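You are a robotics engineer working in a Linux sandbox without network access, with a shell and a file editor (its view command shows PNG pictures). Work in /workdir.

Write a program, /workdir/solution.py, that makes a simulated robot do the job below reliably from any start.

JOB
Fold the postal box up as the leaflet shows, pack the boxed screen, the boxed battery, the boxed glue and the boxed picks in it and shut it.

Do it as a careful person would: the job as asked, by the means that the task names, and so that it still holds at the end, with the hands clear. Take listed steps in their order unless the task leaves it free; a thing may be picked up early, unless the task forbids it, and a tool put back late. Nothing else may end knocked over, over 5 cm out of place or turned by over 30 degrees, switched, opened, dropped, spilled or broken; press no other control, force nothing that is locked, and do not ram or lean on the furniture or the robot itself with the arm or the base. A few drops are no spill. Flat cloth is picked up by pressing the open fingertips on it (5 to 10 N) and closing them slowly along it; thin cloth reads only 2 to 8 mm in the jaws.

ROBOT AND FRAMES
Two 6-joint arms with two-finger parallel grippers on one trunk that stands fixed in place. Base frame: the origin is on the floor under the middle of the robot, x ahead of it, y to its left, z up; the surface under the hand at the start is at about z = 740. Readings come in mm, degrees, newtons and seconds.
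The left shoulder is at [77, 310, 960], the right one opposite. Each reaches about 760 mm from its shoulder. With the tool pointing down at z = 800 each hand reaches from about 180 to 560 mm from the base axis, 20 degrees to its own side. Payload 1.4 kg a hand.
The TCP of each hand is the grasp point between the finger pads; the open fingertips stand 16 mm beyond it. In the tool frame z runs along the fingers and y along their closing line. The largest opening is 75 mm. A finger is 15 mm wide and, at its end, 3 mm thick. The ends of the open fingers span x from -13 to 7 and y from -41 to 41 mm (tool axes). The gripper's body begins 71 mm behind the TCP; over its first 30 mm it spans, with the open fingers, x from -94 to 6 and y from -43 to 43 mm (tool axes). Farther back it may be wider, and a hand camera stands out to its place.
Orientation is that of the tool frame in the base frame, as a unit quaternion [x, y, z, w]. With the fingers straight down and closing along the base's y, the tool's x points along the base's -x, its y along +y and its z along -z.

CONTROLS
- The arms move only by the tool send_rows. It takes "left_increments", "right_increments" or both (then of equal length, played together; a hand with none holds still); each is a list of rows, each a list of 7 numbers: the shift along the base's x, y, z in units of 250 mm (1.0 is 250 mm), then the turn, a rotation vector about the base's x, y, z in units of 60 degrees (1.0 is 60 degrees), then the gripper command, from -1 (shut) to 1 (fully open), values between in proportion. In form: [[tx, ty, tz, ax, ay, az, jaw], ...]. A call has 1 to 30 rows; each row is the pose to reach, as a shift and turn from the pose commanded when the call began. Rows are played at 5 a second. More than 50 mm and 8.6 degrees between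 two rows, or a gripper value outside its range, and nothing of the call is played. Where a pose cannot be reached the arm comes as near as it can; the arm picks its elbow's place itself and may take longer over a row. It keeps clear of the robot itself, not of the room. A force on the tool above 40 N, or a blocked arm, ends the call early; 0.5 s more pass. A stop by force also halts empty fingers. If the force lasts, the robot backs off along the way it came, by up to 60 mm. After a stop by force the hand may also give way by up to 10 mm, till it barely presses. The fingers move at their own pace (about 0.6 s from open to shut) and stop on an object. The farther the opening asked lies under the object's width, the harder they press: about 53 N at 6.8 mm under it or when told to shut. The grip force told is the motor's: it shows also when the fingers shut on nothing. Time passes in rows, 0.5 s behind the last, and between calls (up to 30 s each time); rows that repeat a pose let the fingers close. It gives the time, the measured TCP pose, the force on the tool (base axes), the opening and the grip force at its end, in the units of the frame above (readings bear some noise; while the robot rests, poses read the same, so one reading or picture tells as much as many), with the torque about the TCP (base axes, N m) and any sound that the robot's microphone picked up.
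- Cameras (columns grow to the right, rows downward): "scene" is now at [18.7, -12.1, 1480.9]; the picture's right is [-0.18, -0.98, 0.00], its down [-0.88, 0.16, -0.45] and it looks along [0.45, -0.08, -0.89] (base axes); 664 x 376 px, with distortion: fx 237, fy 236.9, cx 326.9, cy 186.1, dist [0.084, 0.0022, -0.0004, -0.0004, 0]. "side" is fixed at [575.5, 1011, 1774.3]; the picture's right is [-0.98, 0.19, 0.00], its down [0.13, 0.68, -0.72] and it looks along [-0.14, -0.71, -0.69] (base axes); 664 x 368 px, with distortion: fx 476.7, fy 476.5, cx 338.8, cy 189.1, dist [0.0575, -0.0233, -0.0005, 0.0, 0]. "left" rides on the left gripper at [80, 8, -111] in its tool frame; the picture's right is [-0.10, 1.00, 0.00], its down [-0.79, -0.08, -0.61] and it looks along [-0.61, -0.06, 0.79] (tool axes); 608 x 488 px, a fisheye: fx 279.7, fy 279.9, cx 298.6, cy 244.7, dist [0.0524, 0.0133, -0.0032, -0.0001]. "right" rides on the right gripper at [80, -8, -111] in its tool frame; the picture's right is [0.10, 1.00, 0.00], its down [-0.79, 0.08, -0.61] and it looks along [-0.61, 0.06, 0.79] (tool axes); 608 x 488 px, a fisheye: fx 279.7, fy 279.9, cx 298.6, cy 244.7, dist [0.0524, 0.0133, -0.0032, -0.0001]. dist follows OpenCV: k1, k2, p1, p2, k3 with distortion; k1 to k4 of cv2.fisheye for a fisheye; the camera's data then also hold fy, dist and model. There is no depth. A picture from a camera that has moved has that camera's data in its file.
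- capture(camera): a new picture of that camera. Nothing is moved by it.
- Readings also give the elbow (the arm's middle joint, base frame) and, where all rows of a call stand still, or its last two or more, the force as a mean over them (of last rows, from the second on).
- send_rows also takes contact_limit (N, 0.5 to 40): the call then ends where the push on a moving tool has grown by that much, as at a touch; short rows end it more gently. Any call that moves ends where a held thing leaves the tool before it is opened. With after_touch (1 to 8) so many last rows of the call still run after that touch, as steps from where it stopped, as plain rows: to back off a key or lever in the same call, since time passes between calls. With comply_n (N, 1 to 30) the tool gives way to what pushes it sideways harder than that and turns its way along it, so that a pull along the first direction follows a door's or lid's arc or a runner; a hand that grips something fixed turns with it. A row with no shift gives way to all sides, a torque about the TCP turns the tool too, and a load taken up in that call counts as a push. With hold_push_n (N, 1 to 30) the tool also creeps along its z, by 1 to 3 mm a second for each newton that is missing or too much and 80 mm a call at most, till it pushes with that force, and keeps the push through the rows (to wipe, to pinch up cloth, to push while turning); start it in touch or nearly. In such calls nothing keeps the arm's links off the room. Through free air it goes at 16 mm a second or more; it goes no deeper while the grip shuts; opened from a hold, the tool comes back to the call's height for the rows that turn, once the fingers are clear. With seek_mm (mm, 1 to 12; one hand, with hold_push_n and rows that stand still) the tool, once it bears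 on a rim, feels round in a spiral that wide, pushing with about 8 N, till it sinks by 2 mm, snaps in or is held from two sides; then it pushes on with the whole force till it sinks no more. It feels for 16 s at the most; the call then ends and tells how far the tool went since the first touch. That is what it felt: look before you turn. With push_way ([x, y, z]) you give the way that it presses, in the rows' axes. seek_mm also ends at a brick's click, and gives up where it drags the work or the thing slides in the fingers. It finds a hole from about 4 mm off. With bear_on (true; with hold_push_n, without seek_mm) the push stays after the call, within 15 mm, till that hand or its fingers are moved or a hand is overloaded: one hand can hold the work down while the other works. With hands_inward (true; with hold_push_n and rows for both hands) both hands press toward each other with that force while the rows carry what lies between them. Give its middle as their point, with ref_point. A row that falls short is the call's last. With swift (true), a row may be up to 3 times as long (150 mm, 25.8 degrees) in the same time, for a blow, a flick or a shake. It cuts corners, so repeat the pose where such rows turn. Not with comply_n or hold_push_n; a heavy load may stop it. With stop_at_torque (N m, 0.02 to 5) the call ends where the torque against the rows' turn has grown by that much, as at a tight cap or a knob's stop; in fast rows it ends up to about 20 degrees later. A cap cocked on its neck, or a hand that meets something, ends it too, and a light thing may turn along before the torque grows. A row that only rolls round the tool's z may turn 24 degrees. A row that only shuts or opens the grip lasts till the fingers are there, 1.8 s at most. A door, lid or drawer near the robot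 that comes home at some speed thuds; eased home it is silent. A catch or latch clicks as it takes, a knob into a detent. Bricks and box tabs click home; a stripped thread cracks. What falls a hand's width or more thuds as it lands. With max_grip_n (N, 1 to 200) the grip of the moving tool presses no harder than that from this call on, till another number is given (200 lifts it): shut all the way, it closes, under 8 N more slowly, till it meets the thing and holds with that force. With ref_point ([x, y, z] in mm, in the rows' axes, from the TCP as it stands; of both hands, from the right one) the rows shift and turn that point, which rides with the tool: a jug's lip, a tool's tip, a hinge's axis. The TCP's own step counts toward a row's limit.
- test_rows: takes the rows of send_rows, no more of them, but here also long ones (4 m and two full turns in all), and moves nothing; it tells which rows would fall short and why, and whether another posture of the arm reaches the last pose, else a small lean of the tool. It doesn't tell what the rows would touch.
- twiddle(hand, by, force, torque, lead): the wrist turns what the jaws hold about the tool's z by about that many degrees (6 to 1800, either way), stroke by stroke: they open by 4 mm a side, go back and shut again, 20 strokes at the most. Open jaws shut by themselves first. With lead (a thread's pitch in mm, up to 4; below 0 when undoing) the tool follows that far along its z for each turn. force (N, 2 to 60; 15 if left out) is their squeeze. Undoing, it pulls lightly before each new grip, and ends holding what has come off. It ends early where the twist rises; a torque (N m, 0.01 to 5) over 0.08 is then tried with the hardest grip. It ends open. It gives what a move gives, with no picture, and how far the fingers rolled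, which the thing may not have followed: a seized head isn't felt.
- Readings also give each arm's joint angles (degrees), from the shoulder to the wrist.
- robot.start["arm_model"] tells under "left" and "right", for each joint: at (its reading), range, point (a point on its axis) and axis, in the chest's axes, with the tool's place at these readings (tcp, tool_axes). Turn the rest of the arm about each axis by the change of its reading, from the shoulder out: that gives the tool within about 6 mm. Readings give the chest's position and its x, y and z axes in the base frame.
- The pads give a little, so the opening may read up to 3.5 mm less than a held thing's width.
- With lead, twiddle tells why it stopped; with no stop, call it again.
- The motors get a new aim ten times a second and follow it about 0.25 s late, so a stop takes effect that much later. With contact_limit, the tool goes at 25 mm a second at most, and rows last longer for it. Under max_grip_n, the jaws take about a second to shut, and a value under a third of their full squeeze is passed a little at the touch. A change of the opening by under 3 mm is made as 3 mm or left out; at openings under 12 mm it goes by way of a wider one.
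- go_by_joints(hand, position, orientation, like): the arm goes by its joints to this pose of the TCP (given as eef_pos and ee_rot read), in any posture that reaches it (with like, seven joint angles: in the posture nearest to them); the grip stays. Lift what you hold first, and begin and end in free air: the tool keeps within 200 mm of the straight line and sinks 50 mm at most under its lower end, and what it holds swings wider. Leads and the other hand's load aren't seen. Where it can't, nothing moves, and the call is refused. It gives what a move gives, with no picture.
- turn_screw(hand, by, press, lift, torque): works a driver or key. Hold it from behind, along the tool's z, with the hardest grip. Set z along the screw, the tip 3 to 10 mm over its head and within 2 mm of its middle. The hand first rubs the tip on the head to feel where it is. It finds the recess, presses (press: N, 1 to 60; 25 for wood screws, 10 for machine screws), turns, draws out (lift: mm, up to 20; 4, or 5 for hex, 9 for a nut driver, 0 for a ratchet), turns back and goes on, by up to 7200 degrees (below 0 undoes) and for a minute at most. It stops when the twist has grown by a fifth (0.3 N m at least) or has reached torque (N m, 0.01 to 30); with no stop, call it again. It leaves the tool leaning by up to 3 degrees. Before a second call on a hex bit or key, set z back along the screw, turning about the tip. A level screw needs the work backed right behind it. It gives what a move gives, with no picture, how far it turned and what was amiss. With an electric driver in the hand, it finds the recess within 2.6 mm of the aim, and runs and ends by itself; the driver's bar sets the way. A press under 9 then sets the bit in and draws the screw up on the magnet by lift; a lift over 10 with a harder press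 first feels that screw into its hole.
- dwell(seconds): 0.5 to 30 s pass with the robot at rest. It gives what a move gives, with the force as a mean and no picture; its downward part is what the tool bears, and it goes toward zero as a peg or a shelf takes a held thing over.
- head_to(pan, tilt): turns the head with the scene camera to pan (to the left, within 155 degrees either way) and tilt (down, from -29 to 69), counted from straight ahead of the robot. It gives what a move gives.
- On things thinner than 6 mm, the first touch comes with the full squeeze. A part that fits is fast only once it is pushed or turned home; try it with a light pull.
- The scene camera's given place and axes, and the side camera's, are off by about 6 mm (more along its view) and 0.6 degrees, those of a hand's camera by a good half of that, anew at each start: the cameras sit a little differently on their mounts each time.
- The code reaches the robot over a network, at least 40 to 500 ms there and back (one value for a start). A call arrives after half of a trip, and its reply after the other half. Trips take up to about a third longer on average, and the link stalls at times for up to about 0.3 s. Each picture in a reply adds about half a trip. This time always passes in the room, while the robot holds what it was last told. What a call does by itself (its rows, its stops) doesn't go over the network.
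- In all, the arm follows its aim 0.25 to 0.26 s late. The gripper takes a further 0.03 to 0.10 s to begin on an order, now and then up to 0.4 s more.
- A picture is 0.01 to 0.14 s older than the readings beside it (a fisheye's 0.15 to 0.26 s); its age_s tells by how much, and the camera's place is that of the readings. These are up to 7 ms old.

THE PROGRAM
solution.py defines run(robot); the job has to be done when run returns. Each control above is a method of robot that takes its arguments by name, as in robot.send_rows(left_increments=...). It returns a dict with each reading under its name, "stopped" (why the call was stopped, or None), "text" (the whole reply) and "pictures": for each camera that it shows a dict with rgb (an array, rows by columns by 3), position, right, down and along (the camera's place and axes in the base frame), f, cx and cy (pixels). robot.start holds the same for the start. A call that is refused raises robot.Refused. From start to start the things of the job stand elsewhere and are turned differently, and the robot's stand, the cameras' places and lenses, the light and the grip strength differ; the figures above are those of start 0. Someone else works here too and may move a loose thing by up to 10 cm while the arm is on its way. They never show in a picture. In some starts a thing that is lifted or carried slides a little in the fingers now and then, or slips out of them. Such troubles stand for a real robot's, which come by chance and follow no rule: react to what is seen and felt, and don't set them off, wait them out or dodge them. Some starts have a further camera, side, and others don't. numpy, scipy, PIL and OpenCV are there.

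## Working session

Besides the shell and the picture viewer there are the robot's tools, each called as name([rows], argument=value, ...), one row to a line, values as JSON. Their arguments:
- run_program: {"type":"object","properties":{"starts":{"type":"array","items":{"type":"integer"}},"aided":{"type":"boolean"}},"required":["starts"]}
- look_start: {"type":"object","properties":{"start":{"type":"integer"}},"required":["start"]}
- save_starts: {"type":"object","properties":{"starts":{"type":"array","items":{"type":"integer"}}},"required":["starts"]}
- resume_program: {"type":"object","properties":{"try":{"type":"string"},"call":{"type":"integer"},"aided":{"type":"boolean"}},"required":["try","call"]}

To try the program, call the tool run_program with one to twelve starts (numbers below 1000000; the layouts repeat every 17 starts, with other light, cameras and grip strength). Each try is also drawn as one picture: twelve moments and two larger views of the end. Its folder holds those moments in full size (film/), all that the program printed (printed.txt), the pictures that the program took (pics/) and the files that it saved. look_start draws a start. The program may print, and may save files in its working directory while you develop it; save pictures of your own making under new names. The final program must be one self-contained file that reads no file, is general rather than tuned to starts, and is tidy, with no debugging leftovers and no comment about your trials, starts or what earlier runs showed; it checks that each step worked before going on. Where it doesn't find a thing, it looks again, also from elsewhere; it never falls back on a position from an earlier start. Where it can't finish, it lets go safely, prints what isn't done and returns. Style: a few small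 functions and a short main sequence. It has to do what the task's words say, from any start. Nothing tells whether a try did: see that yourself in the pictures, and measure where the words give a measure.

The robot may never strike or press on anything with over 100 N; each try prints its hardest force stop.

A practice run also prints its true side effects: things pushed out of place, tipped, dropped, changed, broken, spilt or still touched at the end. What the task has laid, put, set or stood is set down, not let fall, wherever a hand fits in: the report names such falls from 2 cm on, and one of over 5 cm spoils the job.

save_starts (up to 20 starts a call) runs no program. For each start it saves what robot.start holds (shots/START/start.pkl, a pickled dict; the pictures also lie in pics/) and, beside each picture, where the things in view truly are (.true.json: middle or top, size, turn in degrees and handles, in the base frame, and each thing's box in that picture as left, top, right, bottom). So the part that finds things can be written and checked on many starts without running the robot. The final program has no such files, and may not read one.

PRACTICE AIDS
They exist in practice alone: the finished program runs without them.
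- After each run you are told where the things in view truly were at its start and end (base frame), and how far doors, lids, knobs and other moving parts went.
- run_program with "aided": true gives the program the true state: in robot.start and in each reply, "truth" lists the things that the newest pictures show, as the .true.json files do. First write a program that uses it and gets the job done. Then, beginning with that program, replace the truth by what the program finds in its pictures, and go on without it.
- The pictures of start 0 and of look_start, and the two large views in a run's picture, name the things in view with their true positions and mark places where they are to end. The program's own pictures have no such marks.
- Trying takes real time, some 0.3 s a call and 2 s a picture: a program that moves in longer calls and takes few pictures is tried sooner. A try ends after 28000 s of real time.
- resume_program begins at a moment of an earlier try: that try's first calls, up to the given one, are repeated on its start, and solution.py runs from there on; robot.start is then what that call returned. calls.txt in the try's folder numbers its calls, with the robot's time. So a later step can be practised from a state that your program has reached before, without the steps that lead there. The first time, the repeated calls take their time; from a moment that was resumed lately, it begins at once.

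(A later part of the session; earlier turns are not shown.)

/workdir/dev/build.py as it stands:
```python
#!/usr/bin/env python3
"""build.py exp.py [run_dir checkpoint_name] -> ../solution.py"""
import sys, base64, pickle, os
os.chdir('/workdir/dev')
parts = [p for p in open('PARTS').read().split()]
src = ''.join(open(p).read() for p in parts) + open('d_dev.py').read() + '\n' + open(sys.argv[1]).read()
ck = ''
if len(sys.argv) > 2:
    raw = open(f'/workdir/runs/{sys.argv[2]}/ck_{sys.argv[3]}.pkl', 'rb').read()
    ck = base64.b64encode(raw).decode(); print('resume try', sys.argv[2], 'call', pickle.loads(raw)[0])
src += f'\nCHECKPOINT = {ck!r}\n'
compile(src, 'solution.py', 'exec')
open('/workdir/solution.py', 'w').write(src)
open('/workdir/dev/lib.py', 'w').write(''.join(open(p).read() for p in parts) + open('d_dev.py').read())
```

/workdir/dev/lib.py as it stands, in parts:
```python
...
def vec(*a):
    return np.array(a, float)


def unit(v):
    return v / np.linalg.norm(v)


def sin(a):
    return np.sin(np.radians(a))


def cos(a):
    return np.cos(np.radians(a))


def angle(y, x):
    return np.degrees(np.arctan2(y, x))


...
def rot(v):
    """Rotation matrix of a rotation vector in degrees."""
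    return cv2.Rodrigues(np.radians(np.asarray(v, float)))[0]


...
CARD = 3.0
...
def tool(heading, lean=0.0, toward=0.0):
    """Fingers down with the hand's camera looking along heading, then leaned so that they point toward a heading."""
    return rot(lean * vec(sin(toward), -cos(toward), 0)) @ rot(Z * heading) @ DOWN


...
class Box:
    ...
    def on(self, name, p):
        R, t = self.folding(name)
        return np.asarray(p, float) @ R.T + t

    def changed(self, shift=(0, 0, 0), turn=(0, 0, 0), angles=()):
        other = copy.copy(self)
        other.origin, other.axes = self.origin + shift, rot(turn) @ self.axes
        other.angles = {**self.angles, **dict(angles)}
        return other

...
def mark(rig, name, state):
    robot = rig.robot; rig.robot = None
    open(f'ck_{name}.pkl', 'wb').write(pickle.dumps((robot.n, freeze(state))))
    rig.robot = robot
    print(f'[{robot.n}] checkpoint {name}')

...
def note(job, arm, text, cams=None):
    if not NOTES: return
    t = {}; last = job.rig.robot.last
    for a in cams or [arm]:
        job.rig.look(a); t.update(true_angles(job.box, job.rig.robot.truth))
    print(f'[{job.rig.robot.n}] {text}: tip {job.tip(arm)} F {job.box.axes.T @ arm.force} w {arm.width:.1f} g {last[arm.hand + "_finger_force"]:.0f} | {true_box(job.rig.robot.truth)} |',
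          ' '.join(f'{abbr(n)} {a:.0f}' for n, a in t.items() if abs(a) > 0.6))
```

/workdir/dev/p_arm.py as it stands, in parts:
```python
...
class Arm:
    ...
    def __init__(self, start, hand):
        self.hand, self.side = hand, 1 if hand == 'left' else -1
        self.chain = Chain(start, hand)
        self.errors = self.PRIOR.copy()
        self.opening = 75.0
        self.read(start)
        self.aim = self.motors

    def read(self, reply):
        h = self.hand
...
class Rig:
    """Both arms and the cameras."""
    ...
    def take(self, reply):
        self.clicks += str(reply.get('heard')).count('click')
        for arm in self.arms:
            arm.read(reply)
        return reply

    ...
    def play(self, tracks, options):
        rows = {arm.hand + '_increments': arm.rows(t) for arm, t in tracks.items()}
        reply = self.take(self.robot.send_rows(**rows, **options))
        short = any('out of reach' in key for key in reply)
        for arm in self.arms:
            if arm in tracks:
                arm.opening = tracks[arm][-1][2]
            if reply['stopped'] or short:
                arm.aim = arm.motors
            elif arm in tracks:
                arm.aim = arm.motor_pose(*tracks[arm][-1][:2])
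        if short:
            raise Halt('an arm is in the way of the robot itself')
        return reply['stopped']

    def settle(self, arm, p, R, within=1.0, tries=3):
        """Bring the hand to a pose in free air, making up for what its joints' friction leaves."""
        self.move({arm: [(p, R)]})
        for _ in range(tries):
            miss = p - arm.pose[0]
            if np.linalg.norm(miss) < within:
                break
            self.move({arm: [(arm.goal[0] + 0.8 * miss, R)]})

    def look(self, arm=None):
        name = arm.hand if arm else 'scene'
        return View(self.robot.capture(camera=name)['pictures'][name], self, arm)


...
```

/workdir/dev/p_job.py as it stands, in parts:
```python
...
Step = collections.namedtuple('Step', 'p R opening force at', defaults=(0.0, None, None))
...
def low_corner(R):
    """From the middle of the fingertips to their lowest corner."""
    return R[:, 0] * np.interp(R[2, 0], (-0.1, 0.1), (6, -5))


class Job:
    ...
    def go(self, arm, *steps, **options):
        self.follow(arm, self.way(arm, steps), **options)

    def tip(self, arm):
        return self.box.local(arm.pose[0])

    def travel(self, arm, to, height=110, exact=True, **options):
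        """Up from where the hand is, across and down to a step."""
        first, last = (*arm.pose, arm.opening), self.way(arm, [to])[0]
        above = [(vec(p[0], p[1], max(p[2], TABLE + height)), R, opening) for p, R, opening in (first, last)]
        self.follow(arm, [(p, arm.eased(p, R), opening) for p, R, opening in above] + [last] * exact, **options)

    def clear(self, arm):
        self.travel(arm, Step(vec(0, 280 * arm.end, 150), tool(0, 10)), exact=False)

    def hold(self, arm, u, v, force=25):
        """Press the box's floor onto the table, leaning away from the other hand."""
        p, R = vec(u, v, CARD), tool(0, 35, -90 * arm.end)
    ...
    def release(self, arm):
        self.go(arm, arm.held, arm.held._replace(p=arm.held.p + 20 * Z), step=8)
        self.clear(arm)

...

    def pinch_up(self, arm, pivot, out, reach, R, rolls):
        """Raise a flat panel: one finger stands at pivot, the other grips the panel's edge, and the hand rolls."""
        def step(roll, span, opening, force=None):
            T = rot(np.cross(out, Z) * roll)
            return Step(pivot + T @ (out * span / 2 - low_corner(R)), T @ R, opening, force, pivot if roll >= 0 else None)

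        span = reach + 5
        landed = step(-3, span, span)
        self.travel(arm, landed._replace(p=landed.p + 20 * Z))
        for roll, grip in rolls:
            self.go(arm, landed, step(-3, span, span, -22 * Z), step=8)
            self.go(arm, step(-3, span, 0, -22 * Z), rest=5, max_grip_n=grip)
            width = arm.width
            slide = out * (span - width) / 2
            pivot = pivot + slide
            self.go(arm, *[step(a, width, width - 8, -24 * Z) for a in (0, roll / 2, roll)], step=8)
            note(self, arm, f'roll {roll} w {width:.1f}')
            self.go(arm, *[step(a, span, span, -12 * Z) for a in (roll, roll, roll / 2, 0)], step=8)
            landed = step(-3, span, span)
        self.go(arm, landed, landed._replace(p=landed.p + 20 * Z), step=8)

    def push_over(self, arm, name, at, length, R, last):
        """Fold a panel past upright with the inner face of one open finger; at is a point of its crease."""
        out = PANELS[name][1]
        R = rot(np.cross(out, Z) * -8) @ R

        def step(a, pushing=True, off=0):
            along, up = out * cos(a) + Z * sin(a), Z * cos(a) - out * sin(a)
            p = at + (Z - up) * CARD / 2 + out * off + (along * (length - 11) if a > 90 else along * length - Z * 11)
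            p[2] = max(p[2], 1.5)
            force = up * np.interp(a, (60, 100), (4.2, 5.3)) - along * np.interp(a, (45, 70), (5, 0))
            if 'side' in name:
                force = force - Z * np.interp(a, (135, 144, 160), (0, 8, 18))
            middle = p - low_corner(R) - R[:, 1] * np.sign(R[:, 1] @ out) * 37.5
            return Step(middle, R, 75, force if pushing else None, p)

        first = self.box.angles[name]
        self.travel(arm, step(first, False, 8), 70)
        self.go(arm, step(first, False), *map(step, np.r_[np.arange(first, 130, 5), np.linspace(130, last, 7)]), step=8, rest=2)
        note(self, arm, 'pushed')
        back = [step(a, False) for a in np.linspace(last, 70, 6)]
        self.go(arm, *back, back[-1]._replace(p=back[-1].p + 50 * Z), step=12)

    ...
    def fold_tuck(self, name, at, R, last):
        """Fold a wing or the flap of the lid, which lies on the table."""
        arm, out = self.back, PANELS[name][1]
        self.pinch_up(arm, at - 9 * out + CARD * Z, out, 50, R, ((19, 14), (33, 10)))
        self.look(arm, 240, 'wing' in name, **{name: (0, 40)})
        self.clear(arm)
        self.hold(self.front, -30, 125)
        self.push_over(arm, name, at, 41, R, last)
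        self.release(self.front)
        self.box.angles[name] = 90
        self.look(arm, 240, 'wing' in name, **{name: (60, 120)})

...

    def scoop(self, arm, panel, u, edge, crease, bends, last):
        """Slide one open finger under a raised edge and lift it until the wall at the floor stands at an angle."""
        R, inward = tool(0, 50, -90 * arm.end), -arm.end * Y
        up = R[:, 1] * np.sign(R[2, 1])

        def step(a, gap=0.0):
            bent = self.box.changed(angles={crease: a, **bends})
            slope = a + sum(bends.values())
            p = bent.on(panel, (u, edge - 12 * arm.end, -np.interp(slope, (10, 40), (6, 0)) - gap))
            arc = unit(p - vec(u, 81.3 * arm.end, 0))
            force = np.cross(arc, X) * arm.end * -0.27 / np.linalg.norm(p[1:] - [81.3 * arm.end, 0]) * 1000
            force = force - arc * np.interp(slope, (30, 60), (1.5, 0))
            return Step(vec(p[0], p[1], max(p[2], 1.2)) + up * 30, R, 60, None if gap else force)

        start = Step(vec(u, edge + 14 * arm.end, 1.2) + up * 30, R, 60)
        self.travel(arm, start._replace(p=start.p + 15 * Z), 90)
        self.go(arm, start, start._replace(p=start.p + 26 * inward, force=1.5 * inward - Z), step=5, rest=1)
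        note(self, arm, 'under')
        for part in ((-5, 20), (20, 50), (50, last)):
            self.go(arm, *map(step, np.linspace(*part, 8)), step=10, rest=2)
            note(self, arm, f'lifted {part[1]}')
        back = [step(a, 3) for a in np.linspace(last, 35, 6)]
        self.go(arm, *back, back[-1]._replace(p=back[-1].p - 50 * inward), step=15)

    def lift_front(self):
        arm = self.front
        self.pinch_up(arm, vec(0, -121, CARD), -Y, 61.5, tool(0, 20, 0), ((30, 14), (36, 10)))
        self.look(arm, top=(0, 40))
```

resume_program(try="039_start3", call=211, aided=true)

```text
start 3: the program ran to its end; ended at 711 s after 60 calls; force stops 0; side effects: none; picture: runs/040_start3/film.png
truly, at the start (base frame, mm): postal box middle [392.0, 3.0, 741.0], turned -178.0 degrees; boxed screen middle [368.0, 476.0, 749.0], turned -108.0 degrees; postal box inside top [392.0, 1.0, 743.0], turned -178.0 degrees; boxed battery middle [463.0, 255.0, 749.0], turned -101.0 degrees; boxed glue middle [468.0, -470.0, 750.0], turned 94.0 degrees; boxed picks middle [319.0, -384.0, 748.0], turned 47.0 degrees; postal box right back ear middle [270.0, -106.0, 741.0], turned to 0.0 degrees (shut 90.0, open 0.0); postal box right lid wing middle [283.0, -210.0, 741.0], turned to 0.0 degrees (shut 90.0, open 0.0); postal box back wall middle [395.0, -103.0, 741.0], turned to -0.0 degrees (shut 90.0, open 0.0); postal box lid middle [399.0, -203.0, 741.0], turned to 0.0 degrees (shut 90.0, open 0.0); postal box right side middle [266.0, -1.0, 741.0], turned to 0.0 degrees (shut 90.0, open 0.0); postal box lid flap middle [402.0, -299.0, 741.0], turned to 0.0 degrees (shut 90.0, open 0.0); postal box left lid wing middle [514.0, -202.0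, 741.0], turned to 0.0 degrees (shut 90.0, open 0.0); postal box left back ear middle [521.0, -98.0, 741.0], turned to 0.0 degrees (shut 90.0, open 0.0); postal box right front ear middle [262.0, 106.0, 741.0], turned to -0.0 degrees (shut 90.0, open 0.0); postal box left side middle [517.0, 7.0, 741.0], turned to 0.0 degrees (shut 90.0, open 0.0)
truly, at the end (base frame, mm): postal box middle [389.0, 10.0, 742.0], turned -178.0 degrees; boxed screen middle [368.0, 476.0, 749.0], turned -108.0 degrees; postal box inside top [389.0, 9.0, 743.0], turned -178.0 degrees; boxed battery middle [463.0, 255.0, 749.0], turned -101.0 degrees; boxed glue middle [468.0, -470.0, 750.0], turned 94.0 degrees; boxed picks middle [319.0, -384.0, 748.0], turned 47.0 degrees; postal box lid flap middle [401.0, -292.0, 742.0], turned to 0.1 degrees (shut 90.0, open 0.0); postal box lid middle [397.0, -196.0, 742.0], turned to -0.0 degrees (shut 90.0, open 0.0); postal box front wall middle [385.0, 92.0, 766.0], turned to 89.4 degrees (shut 90.0, open 0.0); postal box wall top middle [385.0, 89.0, 789.0], turned to 92.1 degrees (shut 90.0, open 0.0); postal box inner wall middle [386.0, 85.0, 766.0], turned to 87.1 degrees (shut 90.0, open 0.0); postal box right lid wing middle [282.0, -204.0, 742.0], turned to 0.1 degrees (shut 90.0, open 0.0); postal box right front ear middle [313.0, 86.0, 766.0], turned to 89.6 degrees (shut 90.0, open 0.0); postal box left lid wing middle [513.0, -194.0, 742.0], turned to 0.1 degrees (shut 90.0, open 0.0); postal box back wall middle [393.0, -95.0, 742.0], turned to 0.0 degrees (shut 90.0, open 0.0); postal box right back ear middle [317.0, -72.0, 766.0], turned to 87.7 degrees (shut 90.0, open 0.0)
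truly, parts that move: postal box right back ear turns from 90 (shut) to 0 (open) degrees: 0 at the start, 0 to 87.7 on the way, 87.7 at the end; postal box right lid wing turns from 90 (shut) to 0 (open) degrees: 0 at the start, 0 to 0.1 on the way, 0.1 at the end; postal box back wall turns from 90 (shut) to 0 (open) degrees: -0 at the start, -0 to -0 on the way, 0 at the end; postal box lid turns from 90 (shut) to 0 (open) degrees: 0 at the start, 0 to 0 on the way, -0 at the end; postal box right side turns from 90 (shut) to 0 (open) degrees: 0 at the start, 0 to 90 on the way, 89.5 at the end; postal box lid flap turns from 90 (shut) to 0 (open) degrees: 0 at the start, 0 to 0.1 on the way, 0.1 at the end; postal box left lid wing turns from 90 (shut) to 0 (open) degrees: 0 at the start, 0 to 0.1 on the way, 0.1 at the end; postal box left back ear turns from 90 (shut) to 0 (open) degrees: 0 at the start, 0 to 83.5 on the way, 83.4 at the end
```

```bash
cd /workdir/dev; ./lg
```

```text
040_start3
right [  0. 274.   3.] air tip [-0.6  8.9  1.6] F [-2.4 -1.6 14.7]
    0 tip [-1.4  8.7 -0.2] F [-7.8 -0.2 29.9]
[216] x: tip [  0.3 282.1  14.1] F [ 0.6 -0.3 -1. ] w 0.0 g 0 | 389,12,742 -178 t0 | NBE 88 FBE 84 top 92 front 89 inner 87
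right [  0. 299.   3.] air tip [-1.5  7.2  2.3] F [-4.7  1.2 19.8]
    0 tip [-3.3  7.3 -1. ] F [-8.3  2.3 31.5]
right [  0. 274.   3.] air tip [-0.   6.6 -0. ] F [-0.7  0.5  5.5]
    0 tip [-0.5  6.1 -0.8] F [-0.6 -0.9 15.9]
    5 tip [-1.   6.5 -1.5] F [ 2.4 -0.7 23. ]
    10 tip [-2.1  7.2 -2.2] F [ 1.4 -1.1 28.3]
right [ 80. 225.   3.] air tip [0.7 8.7 0.6] F [-0.6  0.3  3.3]
    0 tip [ 0.4  8.3 -0.3] F [-1.  -0.4 11. ]
    5 tip [ 0.3  8.2 -1.2] F [ 2.  -0.5 17. ]
    10 tip [-0.5  8.8 -2.4] F [ 2.3 -0.4 23.4]
    15 tip [-2.1  9.3 -3.8] F [ 0.7 -0.3 29.2]
right [-80. 225.   3.] air tip [-0.7  7.3 -0.2] F [0.3 1.  1.1]
    0 tip [-1.2  8.  -0.9] F [ 0.2  0.6 18. ]
    5 tip [-1.4  7.7 -1.3] F [ 2.3  0.6 25.3]
    10 tip [-3.5  9.2 -2.5] F [ 1.6  0.4 29.9]
right [ 0. 20.  3.] air tip [ 1.8  8.2 -0.1] F [0.2 0.7 3.5]
    0 tip [ 1.5  7.9 -1.1] F [0.  1.3 9. ]
    5 tip [ 1.3  8.3 -2. ] F [-0.4 -0.  15. ]
    10 tip [ 1.3  8.7 -3. ] F [ 0.8 -0.8 23.5]
    15 tip [-1.3  9.9 -4.8] F [ 1.1 -0.2 27.5]
left [ 0. 20.  3.] air tip [ 0.3 -1.   6.1] F [ 0.4  0.7 -0.6]
    0 tip [-1.3 -1.2 -0.6] F [-0.6  0.4  0.1]
    5 tip [-2.1 -0.9 -1.9] F [-0.4 -1.   4.9]
    10 tip [-1.9 -1.6 -3.1] F [ 1.7  0.2 12.9]
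    15 tip [-2.6 -1.5 -3.9] F [ 0.8 -0.8 17.9]
    20 tip [-3.1 -1.7 -5. ] F [ 1.7 -1.4 24.1]
left [   0. -200.    0.] air tip [-1.   0.3  5.4] F [-0.5  1.1  0.8]
    0 tip [-0.5  0.7  0.5] F [-0.4  0.9  0.7]
    5 tip [-0.7  0.6 -1.4] F [ 0.1 -0.4  4.5]
    10 tip [-0.9  0.4 -2.3] F [-1.1 -0.5  9.6]
    15 tip [-1.1  0.2 -2.8] F [ 2.2 -0.2 16.2]
    20 tip [-1.5 -0.  -3.1] F [ 2.3  0.4 21.7]
left [   0. -274.    0.] air tip [-1.1  0.1  5.5] F [-0.7 -0.4  0.1]
    0 tip [-1.1  0.7  0.9] F [-0.7 -0.7  7.3]
    5 tip [-2.   0.6  0.2] F [-2.6 -1.  13.2]
    10 tip [-2.6  0.6 -0.3] F [-1.2 -0.4 18.8]
    15 tip [-3.9  1.  -0.8] F [-0.4 -0.7 23.7]
    20 tip [-8.   0.4 -3.2] F [-0.3 -0.8 27.4]
```

```bash
cd /workdir/dev
python3 - <<'E'
import re
s = open('p_arm.py').read()
s = s.replace("""        self.aim = self.motors

    def read""", """        self.aim, self.adrift = self.motors, False

    def read""")
s = s.replace("""                arm.aim = arm.motors
            elif""", """                arm.aim, arm.adrift = arm.motors, True
            elif""")
a = s.index("    def settle(self"); b = s.index("    def look(self, arm=None)")
s = s[:a] + '''    def anchor(self, arm):
        """After a stop the pose that the robot holds as commanded is only roughly known: set it anew, in free air."""
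        if arm.adrift:
            p, R = arm.aim
            self.take(self.robot.go_by_joints(hand=arm.hand, position=p.tolist(), like=np.insert(arm.joints, 2, 0).tolist(),
                                              orientation=Rotation.from_matrix(R).as_quat().tolist()))
            arm.adrift = False

''' + s[b:]
open('p_arm.py','w').write(s)
s = open('p_job.py').read()
s = s.replace("""tool(0, 10)), exact=False)

    def hold""", """tool(0, 10)), exact=False)
        self.rig.anchor(arm)

    def hold""")
a = s.index("    def scoop(self"); b = s.index("    def lift_front")
s = s[:a] + '''    def scoop(self, arm, panel, edge, crease, bends, last, u=-20):
        """Slide one open finger under a raised edge and lift it until the wall at the floor stands at an angle."""
        R, inward = tool(0, 50, -90 * arm.end), -arm.end * Y
        up, opening = R[:, 1] * np.sign(R[2, 1]), 75 if panel == 'lid' else 60

        def step(a, gap=0.0, bends=bends):
            bent = self.box.changed(angles={crease: a, **bends})
            slope = a + sum(bends.values())
            p = bent.on(panel, (u, edge - 12 * arm.end, -np.interp(slope, (10, 40), (6, 0)) - gap))
            arc = unit(p - vec(u, 81.3 * arm.end, 0))
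            force = np.cross(arc, X) * arm.end * -0.27 / np.linalg.norm(p[1:] - [81.3 * arm.end, 0]) * 1000
            force = force - arc * np.interp(slope, (30, 60), (1.5, 0))
            return Step(vec(p[0], p[1], max(p[2], 1.2)) + up * opening / 2, R, opening, None if gap else force)

        first = self.box.angles[crease]
        under = step(first, 14, {name: self.box.angles[name] for name in bends})
        start = under._replace(p=under.p - 26 * inward)
        self.travel(arm, start._replace(p=start.p + 15 * Z), 130)
        self.go(arm, start, under._replace(force=1.5 * inward - Z), step=5, rest=1)
        note(self, arm, 'under')
        for part in ((first - 5, 25), (25, 50), (50, last)):
            self.go(arm, *map(step, np.linspace(*part, 8)), step=10, rest=2)
            note(self, arm, f'lifted {part[1]}')
        back = [step(a, 3) for a in np.linspace(last, 35, 6)]
        self.go(arm, *back, back[-1]._replace(p=back[-1].p - 50 * inward), step=15)

    def lay_back(self):
        """Press the raised lid back onto the table."""
        def step(a, gap=0.0, force=None):
            p = self.box.changed(angles=dict(back=a, lid=0)).on('lid', (-20, 180, CARD + gap))
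            return Step(p, tool(0, 10), 0, force)

        first = self.box.angles['back']
        self.travel(self.back, step(first, 25), 210)
        down = [step(a, 0, 2.5 * vec(0, sin(a), -cos(a))) for a in np.linspace(first, 0, 8)]
        self.go(self.back, *down, step(0, 0, -12 * Z), step=10, rest=3)
        note(self, self.back, 'flat')
        self.go(self.back, step(0), step(10), step(20, 20), step=10)
        note(self, self.back, 'let go')

''' + s[b:]
s = s.replace("self.hold(self.front, -30, 125)", "self.hold(self.front, -30, 155)")
open('p_job.py','w').write(s)
E
cat > e23.py <<'E'
def main(robot, job):
    rig = job.rig; rig.robot = robot
    arm = job.back
    for a in rig.arms:
        a.adrift = True; print(a.hand, 'off by', a.motors[0] - a.aim[0]); rig.anchor(a); print(a.hand, 'off by', a.motors[0] - a.aim[0], robot.last['t'])
    job.pinch_up(arm, vec(0, 274, CARD), Y, 50, tool(0, 20, 0), ((19, 14), (33, 10)))
    job.look(arm, 240, flap=(0, 40))
    job.clear(arm)
    job.hold(job.front, -25, -20, 15)
    job.scoop(arm, 'flap', 324, 'back', dict(lid=10, flap=job.box.angles['flap']), 90)
    note(job, arm, 'up')
    job.box.angles['back'] = 47
    mark(rig, 'back', job)
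    job.lay_back()
    job.clear(arm)
    job.release(job.front)
    job.box.angles['back'] = 12
    job.look(arm, 200, back=(0, 30), flap=(0, 40))
    mark(rig, 'laid', job)
E
python3 build.py e23.py 039_start3 front
```

```text
resume try 039_start3 call 211
```

resume_program(try="039_start3", call=211, aided=true)

```text
start 3: the program ran to its end; ended at 690 s after 40 calls; force stops 0; side effects: none; picture: runs/041_start3/film.png
truly, at the start (base frame, mm): postal box middle [392.0, 3.0, 741.0], turned -178.0 degrees; boxed screen middle [368.0, 476.0, 749.0], turned -108.0 degrees; postal box inside top [392.0, 1.0, 743.0], turned -178.0 degrees; boxed battery middle [463.0, 255.0, 749.0], turned -101.0 degrees; boxed glue middle [468.0, -470.0, 750.0], turned 94.0 degrees; boxed picks middle [319.0, -384.0, 748.0], turned 47.0 degrees; postal box right back ear middle [270.0, -106.0, 741.0], turned to 0.0 degrees (shut 90.0, open 0.0); postal box right lid wing middle [283.0, -210.0, 741.0], turned to 0.0 degrees (shut 90.0, open 0.0); postal box back wall middle [395.0, -103.0, 741.0], turned to -0.0 degrees (shut 90.0, open 0.0); postal box lid middle [399.0, -203.0, 741.0], turned to 0.0 degrees (shut 90.0, open 0.0); postal box right side middle [266.0, -1.0, 741.0], turned to 0.0 degrees (shut 90.0, open 0.0); postal box lid flap middle [402.0, -299.0, 741.0], turned to 0.0 degrees (shut 90.0, open 0.0); postal box left lid wing middle [514.0, -202.0, 741.0], turned to 0.0 degrees (shut 90.0, open 0.0); postal box left back ear middle [521.0, -98.0, 741.0], turned to 0.0 degrees (shut 90.0, open 0.0); postal box right front ear middle [262.0, 106.0, 741.0], turned to -0.0 degrees (shut 90.0, open 0.0); postal box left side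 middle [517.0, 7.0, 741.0], turned to 0.0 degrees (shut 90.0, open 0.0)
truly, at the end (base frame, mm): postal box middle [388.0, 12.0, 742.0], turned -178.0 degrees; boxed screen middle [368.0, 476.0, 749.0], turned -108.0 degrees; postal box inside top [388.0, 10.0, 743.0], turned -178.0 degrees; boxed battery middle [463.0, 255.0, 749.0], turned -101.0 degrees; boxed glue middle [468.0, -470.0, 750.0], turned 94.0 degrees; boxed picks middle [319.0, -384.0, 748.0], turned 47.0 degrees; postal box lid middle [396.0, -194.0, 752.0], turned to 2.3 degrees (shut 90.0, open 0.0); postal box lid flap middle [400.0, -289.0, 765.0], turned to 9.8 degrees (shut 90.0, open 0.0); postal box left lid wing middle [512.0, -192.0, 752.0], turned to 0.1 degrees (shut 90.0, open 0.0); postal box back wall middle [392.0, -94.0, 743.0], turned to 3.4 degrees (shut 90.0, open 0.0); postal box left back ear middle [466.0, -66.0, 766.0], turned to 83.7 degrees (shut 90.0, open 0.0); postal box right lid wing middle [281.0, -202.0, 752.0], turned to 0.1 degrees (shut 90.0, open 0.0); postal box right back ear middle [316.0, -70.0, 766.0], turned to 87.9 degrees (shut 90.0, open 0.0); postal box wall top middle [384.0, 90.0, 789.0], turned to 94.9 degrees (shut 90.0, open 0.0); postal box front wall middle [384.0, 93.0, 766.0], turned to 89.4 degrees (shut 90.0, open 0.0); postal box inner wall middle [385.0, 86.0, 765.0], turned to 84.2 degrees (shut 90.0, open 0.0)
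truly, parts that move: postal box right back ear turns from 90 (shut) to 0 (open) degrees: 0 at the start, 0 to 89 on the way, 87.9 at the end; postal box right lid wing turns from 90 (shut) to 0 (open) degrees: 0 at the start, 0 to 0.1 on the way, 0.1 at the end; postal box back wall turns from 90 (shut) to 0 (open) degrees: -0 at the start, -0.2 to 81.5 on the way, 3.4 at the end; postal box lid turns from 90 (shut) to 0 (open) degrees: 0 at the start, 0 to 17.6 on the way, 2.3 at the end; postal box right side turns from 90 (shut) to 0 (open) degrees: 0 at the start, 0 to 89.8 on the way, 89.8 at the end; postal box lid flap turns from 90 (shut) to 0 (open) degrees: 0 at the start, 0 to 24.2 on the way, 9.8 at the end; postal box left lid wing turns from 90 (shut) to 0 (open) degrees: 0 at the start, 0 to 0.1 on the way, 0.1 at the end; postal box left back ear turns from 90 (shut) to 0 (open) degrees: 0 at the start, 0 to 85 on the way, 83.7 at the end
```

```bash
cd /workdir/dev; ./lg
```

```text
041_start3
left off by [-1.6 -0.1 -2.7]
left off by [ 0.   0.8 -1.1] 587.4
right off by [ 1.  -4.5 -9.5]
right off by [ 0.5 -0.1 -0.4] 588.7
[218] roll 19 w 42.9: tip [ -1.3 300.    6.5] F [-1.1  0.1 26.6] w 41.4 g 10 | 389,9,742 -178 t0 | flap 24 NBE 88 FBE 83 top 92 front 89 inner 87
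[223] roll 33 w 49.0: tip [  1.4 300.9  12.6] F [ 0.  -2.1 27.2] w 40.2 g 0 | 389,7,742 -178 t0 | flap 7 FBE 83 NBE 88 top 92 front 89 inner 87
[227] look [384.2  10.9 740.4] 3.2 q0.93 | 389,7,742 -178 t0 | front 88/89 top 85/92 inner 95/87 flap 3/7 NS 88 NFE 90 NBE 86/88 FS 89 FFE 90 FBE 82/83
[233] under: tip [-20.  297.2  26. ] F [1.5 5.6 7.1] w 60.2 g 0 | 389,7,742 -178 t0 | flap 7 inner 85 front 90 top 94 NFE 90 NS 90 NBE 88 FS 90
[235] lifted 25: tip [-21.4 255.2 148.4] F [ 0.5  0.8 -0.5] w 60.5 g 0 | 389,9,744 -178 t2 | flap 10 inner 84 front 89 top 95 NFE 90 NS 90 NBE 88 lid 13 FS 90 back 17
[237] lifted 50: tip [-20.8 185.2 218.7] F [ 0.1  0.8 -0.4] w 60.5 g 0 | 389,10,744 -178 t2 | flap 10 inner 84 front 89 top 95 NFE 90 NS 90 NBE 88 back 39 FS 90 lid 18
[239] lifted 90: tip [-21.5  29.6 254.5] F [-0.9  1.6  0.4] w 60.3 g 0 | 388,10,743 -178 t1 | flap 10 inner 84 front 89 top 95 NFE 90 NS 90 back 82 NBE 89 FS 90 lid 17
   [240] TIGHT hands 128 platform 179 joints 4
[241] up: tip [-19.8 282.  180.6] F [-2.2 -0.9  0. ] w 60.3 g 0 | 388,11,742 -178 t0 | inner 84 front 89 top 95 flap 10 NFE 90 NS 90 NBE 88 back 34 FS 90 FBE 85
[241] checkpoint back
[244] flat: tip [-22.5 181.2   2.5] F [ 0.3  0.2 18.6] w 0.0 g 42 | 388,11,742 -178 t0 | inner 84 front 89 top 95 NS 90 NBE 88 flap 10 FS 90
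[246] let go: tip [-20.7 167.5  54.4] F [ 1.1  0.7 -0.7] w 0.0 g 42 | 388,11,742 -178 t0 | inner 84 front 89 top 95 lid 2 NS 90 back 3 NBE 88 FS 90 flap 10
[251] look [382.9  15.4 739.7] 3.0 q0.87 | 388,12,742 -178 t0 | front 86/89 top 85/95 inner 95/84 back 5/3 lid 0/2 flap 5/10 NS 88 NFE 90 NBE 87/88 FS 89 FFE 90 FBE 83/84
[251] checkpoint laid
```

```bash
cd /workdir/dev; python3 vw.py . 3 1.6 150,100,450,330 218 223 233 235 239 244; sed -n 212,226p /workdir/runs/041_start3/calls.txt
```

```text
6 (736, 1440, 3)
212 587.4 s go_by_joints
213 588.7 s go_by_joints
214 590.9 s send_rows
215 593.5 s send_rows
216 600.5 s send_rows
217 603.0 s send_rows
218 603.5 s capture
219 606.4 s send_rows
220 609.0 s send_rows
221 616.1 s send_rows
222 618.5 s send_rows
223 619.0 s capture
224 621.8 s send_rows
225 624.1 s send_rows
226 627.0 s send_rows
```

View /tmp/a.png

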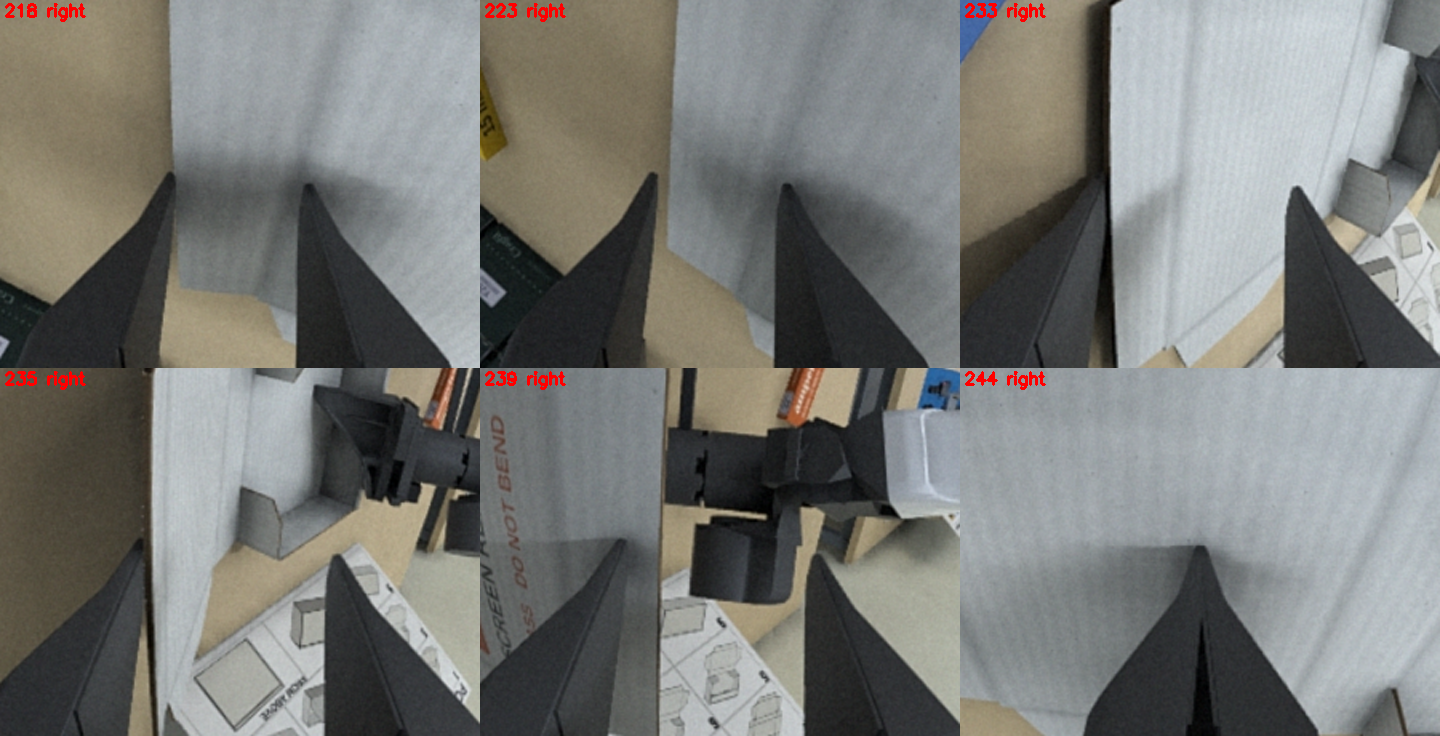

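```bash
cd /workdir/dev; python3 - <<'E'
s = open('p_job.py').read()
a = s.index("    def pinch_up(self"); b = s.index("    def push_over")
s = s[:a] + '''    def pinch_up(self, arm, pivot, out, reach, R, rolls):
        """Raise a flat panel: one finger stands at pivot, the other grips the panel's edge, and the hand rolls."""
        def step(roll, span, opening, force=None):
            T = rot(np.cross(out, Z) * roll)
            return Step(pivot + T @ (out * span / 2 - low_corner(R)), T @ R, opening, force, pivot + out * span * 0.35 * (roll < 0))

        span, flat = reach + 5, -3
        landed = step(flat, span, span)
        self.travel(arm, landed._replace(p=landed.p + 35 * Z))
        for roll, grip in rolls:
            self.go(arm, landed, step(flat, span, span, -22 * Z), step=8)
            note(self, arm, f'landed')
            self.go(arm, step(flat, span, 0, -22 * Z), rest=5, max_grip_n=grip)
            note(self, arm, f'closed')
            width = arm.width
            pivot = pivot + out * ((self.tip(arm) - step(flat, width, 0).p) @ out)
            self.go(arm, *[step(a, width, width - 8, -24 * Z) for a in (0, roll / 2, roll)], step=8)
            note(self, arm, f'roll {roll} w {width:.1f}')
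            span, flat = width + 6, -1
            self.go(arm, *[step(a, span, span, -12 * Z) for a in (roll, roll, roll / 2, 0)], step=8)
            landed = step(flat, span, span)
        self.go(arm, landed, landed._replace(p=landed.p + 35 * Z), step=8)

''' + s[b:]
open('p_job.py','w').write(s)
E
cat > e24.py <<'E'
def main(robot, job):
    rig = job.rig; rig.robot = robot
    job.fold_tuck('far wing', vec(97, 225, 0), tool(-90, 15, -90), 160)
    job.fold_tuck('near wing', vec(-97, 225, 0), tool(-90, 15, -90), 160)
    mark(rig, 'wings', job)
    job.fold_tuck('flap', vec(0, 283, 0), tool(0, 15, 0), 170)
    mark(rig, 'flap', job)
E
python3 build.py e24.py 041_start3 laid
```

```text
resume try 041_start3 call 251
```

resume_program(try="041_start3", call=251, aided=true)

```text
start 3: the program ran to its end; ended at 949 s after 90 calls; force stops 0; side effects: none; picture: runs/042_start3/film.png
truly, at the start (base frame, mm): postal box middle [392.0, 3.0, 741.0], turned -178.0 degrees; boxed screen middle [368.0, 476.0, 749.0], turned -108.0 degrees; postal box inside top [392.0, 1.0, 743.0], turned -178.0 degrees; boxed battery middle [463.0, 255.0, 749.0], turned -101.0 degrees; boxed glue middle [468.0, -470.0, 750.0], turned 94.0 degrees; boxed picks middle [319.0, -384.0, 748.0], turned 47.0 degrees; postal box right back ear middle [270.0, -106.0, 741.0], turned to 0.0 degrees (shut 90.0, open 0.0); postal box right lid wing middle [283.0, -210.0, 741.0], turned to 0.0 degrees (shut 90.0, open 0.0); postal box back wall middle [395.0, -103.0, 741.0], turned to -0.0 degrees (shut 90.0, open 0.0); postal box lid middle [399.0, -203.0, 741.0], turned to 0.0 degrees (shut 90.0, open 0.0); postal box right side middle [266.0, -1.0, 741.0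], turned to 0.0 degrees (shut 90.0, open 0.0); postal box lid flap middle [402.0, -299.0, 741.0], turned to 0.0 degrees (shut 90.0, open 0.0); postal box left lid wing middle [514.0, -202.0, 741.0], turned to 0.0 degrees (shut 90.0, open 0.0); postal box left back ear middle [521.0, -98.0, 741.0], turned to 0.0 degrees (shut 90.0, open 0.0); postal box right front ear middle [262.0, 106.0, 741.0], turned to -0.0 degrees (shut 90.0, open 0.0); postal box left side middle [517.0, 7.0, 741.0], turned to 0.0 degrees (shut 90.0, open 0.0)
truly, at the end (base frame, mm): postal box middle [387.0, 12.0, 741.0], turned -179.0 degrees; boxed screen middle [368.0, 476.0, 749.0], turned -108.0 degrees; postal box inside top [387.0, 11.0, 743.0], turned -179.0 degrees; boxed battery middle [463.0, 255.0, 749.0], turned -101.0 degrees; boxed glue middle [468.0, -470.0, 750.0], turned 94.0 degrees; boxed picks middle [319.0, -384.0, 748.0], turned 47.0 degrees; postal box lid flap middle [393.0, -265.0, 784.0], turned to 94.6 degrees (shut 90.0, open 0.0); postal box lid middle [392.0, -193.0, 755.0], turned to 2.5 degrees (shut 90.0, open 0.0); postal box left lid wing middle [489.0, -192.0, 774.0], turned to 90.0 degrees (shut 90.0, open 0.0); postal box right lid wing middle [294.0, -196.0, 774.0], turned to 87.7 degrees (shut 90.0, open 0.0); postal box back wall middle [390.0, -93.0, 743.0], turned to 4.6 degrees (shut 90.0, open 0.0); postal box wall top middle [386.0, 91.0, 789.0], turned to 94.8 degrees (shut 90.0, open 0.0); postal box left back ear middle [464.0, -67.0, 766.0], turned to 83.5 degrees (shut 90.0, open 0.0); postal box front wall middle [385.0, 94.0, 766.0], turned to 89.4 degrees (shut 90.0, open 0.0); postal box right back ear middle [314.0, -69.0, 766.0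], turned to 87.7 degrees (shut 90.0, open 0.0); postal box inner wall middle [386.0, 87.0, 765.0], turned to 84.3 degrees (shut 90.0, open 0.0)
truly, parts that move: postal box right back ear turns from 90 (shut) to 0 (open) degrees: 0 at the start, 0 to 89 on the way, 87.7 at the end; postal box right lid wing turns from 90 (shut) to 0 (open) degrees: 0 at the start, 0 to 159.8 on the way, 87.7 at the end; postal box back wall turns from 90 (shut) to 0 (open) degrees: -0 at the start, -0.2 to 81.5 on the way, 4.6 at the end; postal box lid turns from 90 (shut) to 0 (open) degrees: 0 at the start, 0 to 17.6 on the way, 2.5 at the end; postal box right side turns from 90 (shut) to 0 (open) degrees: 0 at the start, 0 to 89.8 on the way, 89.8 at the end; postal box lid flap turns from 90 (shut) to 0 (open) degrees: 0 at the start, 0 to 171.8 on the way, 94.6 at the end; postal box left lid wing turns from 90 (shut) to 0 (open) degrees: 0 at the start, 0 to 162.8 on the way, 90 at the end; postal box left back ear turns from 90 (shut) to 0 (open) degrees: 0 at the start, 0 to 89 on the way, 83.5 at the end
```

```bash
cd /workdir/dev; ./lg
```

```text
042_start3
[254] landed: tip [111.9 221.2  -1.6] F [-3.1 -0.3 29.1] w 54.7 g 0 | 388,11,751 -178 t5 | lid 2 flap 10 FBE 84 back 4 FS 90 top 95 front 89 NBE 88
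[256] closed: tip [112.9 221.7  -1.6] F [ 1.4 -0.9 29. ] w 44.2 g 9 | 388,11,751 -178 t5 | lid 2 flap 10 FBE 84 back 4 FS 90 top 95 front 89 inner 84
[258] roll 19 w 44.2: tip [105.7 220.8   4.9] F [ 1.1 -0.5 25.8] w 42.7 g 9 | 388,11,751 -178 t5 | FW 25 lid 2 flap 10 FBE 84 back 4 FS 90 top 95 front 89 NBE 88
[261] landed: tip [116.3 221.3  -0. ] F [ 2.2 -1.  26.5] w 49.8 g 0 | 388,11,751 -178 t5 | FW 8 lid 2 flap 10 FBE 84 back 4 FS 90 top 95 front 89 inner 84
[263] closed: tip [112.8 221.1  -0.3] F [ 1.6  0.1 26.1] w 43.0 g 14 | 388,11,751 -178 t5 | FW 8 lid 2 flap 10 FBE 84 back 4 FS 90 top 95 front 89 inner 84
[265] roll 33 w 43.0: tip [103.9 219.9   9.4] F [ 7.2 -1.4 14.5] w 36.5 g 11 | 387,11,751 -178 t5 | FW 44 lid 2 flap 10 FBE 84 back 4 FS 90 top 95 NBE 88 front 89
[269] look [384.7  17.  739.8] 2.3 q0.95 | 388,13,742 -178 t0 | front 89/89 top 85/95 inner 95/84 back 5/4 lid 0/2 flap 11/10 NS 91 NFE 90 NBE 87/88 FS 90 FFE 90 FBE 81/84 FW 12/16
[276] pushed: tip [ 31.7 220.6  18. ] F [0.2 0.2 3.6] w 74.7 g 1 | 388,13,750 -178 t5 | back 4 lid 1 FW 163 NBE 88 flap 10 FBE 84 NS 90 FS 90 inner 84
   [279] TIGHT hands 8 platform 97 joints 41
[281] look [384.1  17.5 739.9] 2.3 q0.98 | 388,13,742 -178 t0 | front 88/89 top 85/95 inner 95/84 back 5/4 lid 0/2 flap 13/10 NS 91 NFE 90 NBE 85/88 FS 89 FFE 90 FBE 81/84 FW 89/90
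[284] landed: tip [-121.5  221.7    0.9] F [ 1.9  0.2 23.5] w 54.6 g 0 | 388,12,751 -179 t6 | lid 2 flap 10 NBE 88 back 4 FW 90 NS 90 top 95 front 89 FBE 84
[286] closed: tip [-119.1  222.8    0.9] F [-0.7 -0.3 25.1] w 44.3 g 11 | 387,12,751 -179 t6 | lid 2 flap 10 NBE 88 back 4 FW 90 NS 90 top 95 front 89 FBE 84
[288] roll 19 w 44.3: tip [-113.9  222.4    9.6] F [ 0.2 -0.5 28.5] w 42.7 g 10 | 387,12,751 -179 t6 | NW 25 lid 2 flap 10 NBE 88 back 4 FW 90 NS 90 top 95 FBE 84 front 89
[291] landed: tip [-123.3  221.9    2.4] F [-2.5  0.3 26. ] w 49.9 g 0 | 387,12,751 -179 t6 | NW 7 lid 2 flap 10 NBE 88 back 4 FW 90 NS 90 top 95 front 89 inner 84
[293] closed: tip [-120.5  222.     2.4] F [-0.1 -0.  16.7] w 39.7 g 9 | 387,12,751 -179 t6 | NW 7 lid 2 flap 10 NBE 88 back 4 FW 90 NS 90 top 95 front 89 FBE 84
[295] roll 33 w 39.7: tip [-112.2  222.6   11.8] F [ 2.3 -0.4 30.7] w 37.0 g 10 | 387,12,751 -179 t6 | NW 42 lid 2 flap 10 NBE 88 back 4 FW 90 NS 90 FBE 84 top 95 front 89
[299] look [383.8  15.9 739.6] 1.7 q0.95 | 387,12,741 -179 t0 | front 89/89 top 85/95 inner 95/84 back 5/4 lid 0/2 flap 15/10 NS 94 NFE 90 NBE 85/88 NW 17/16 FS 90 FFE 90 FBE 81/84 FW 89/90
[306] pushed: tip [-29.3 219.6  20.7] F [-2.1 -0.2  2.3] w 74.9 g 1 | 387,12,751 -179 t6 | lid 2 back 4 NW 160 NBE 88 flap 10 FBE 84 FW 90 NS 90 FS 90 inner 84
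   [308] TIGHT hands 33 platform 73 joints 61
   [309] TIGHT hands 7 platform 95 joints 41
[311] look [383.5  16.2 740.1] 1.9 q0.94 | 387,12,741 -179 t0 | front 90/89 top 85/95 inner 95/84 back 5/4 lid 0/2 flap 15/10 NS 94 NFE 90 NBE 85/88 NW 87/88 FS 89 FFE 90 FBE 80/84 FW 89/90
[311] checkpoint wings
[314] landed: tip [  0.2 303.1  -0.4] F [-1.5 -3.8 26.6] w 54.6 g 0 | 387,12,752 -179 t6 | flap 10 lid 2 NW 88 FW 90 back 4 top 95 FBE 84 NBE 88 front 89 inner 84
[316] closed: tip [ -0.1 302.   -0.2] F [-0.4 -0.3 28.1] w 41.3 g 9 | 387,12,752 -179 t6 | flap 10 lid 2 FW 90 NW 88 back 4 top 95 FBE 84 NBE 88 front 89 inner 84
[318] roll 19 w 41.3: tip [ -0.3 298.8   5.9] F [-2.5 -0.4 29. ] w 40.0 g 10 | 387,12,752 -179 t6 | flap 33 lid 2 NW 88 FW 90 back 4 FBE 84 NBE 88 top 95 front 89 inner 84
[321] landed: tip [ -0.1 303.5   0.5] F [-0.5  2.  27.7] w 46.7 g 0 | 387,12,752 -179 t6 | flap 12 lid 2 NW 88 FW 90 back 4 top 95 front 89 FBE 84 NBE 88 inner 84
[323] closed: tip [  0.4 301.    0.2] F [-0.6  1.1 28. ] w 40.3 g 12 | 387,12,752 -179 t6 | flap 12 lid 2 NW 88 FW 90 back 4 top 95 FBE 84 NBE 88 front 89 inner 84
[325] roll 33 w 40.3: tip [  0.9 297.4  11.3] F [ 0.3 -1.9 29.2] w 36.3 g 7 | 387,12,752 -179 t6 | flap 50 lid 2 NW 88 FW 90 back 4 FBE 84 NBE 88 top 95 front 89 inner 84
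[329] look [381.6  17.2 740.4] 2.1 q0.92 | 387,12,741 -179 t0 | front 89/89 top 85/95 inner 95/84 back 6/4 lid 0/2 flap 20/20 NS 89 NFE 90 NBE 85/88 NW 87/88 FS 89 FFE 90 FBE 80/84 FW 91/90
[336] pushed: tip [  4.3 216.4  13.8] F [0.9 0.  3.7] w 75.0 g 0 | 387,12,751 -179 t6 | lid 1 flap 172 back 5 NBE 88 NW 88 FW 90 FBE 84 NS 90 FS 90 inner 84
[341] look [381.8  21.6 739.5] 2.0 q0.84 | 387,12,741 -179 t0 | front 91/89 top 85/95 inner 95/84 back 7/5 lid 0/2 flap 86/95 NS 88 NFE 90 NBE 81/88 NW 87/88 FS 89 FFE 90 FBE 77/84 FW 92/90
[341] checkpoint flap
```

```bash
cd /workdir/dev; python3 vw.py . 3 2.4 200,150,400,280 254 256 258 284 286 288 314 316 318
```

```text
9 (936, 1440, 3)
```

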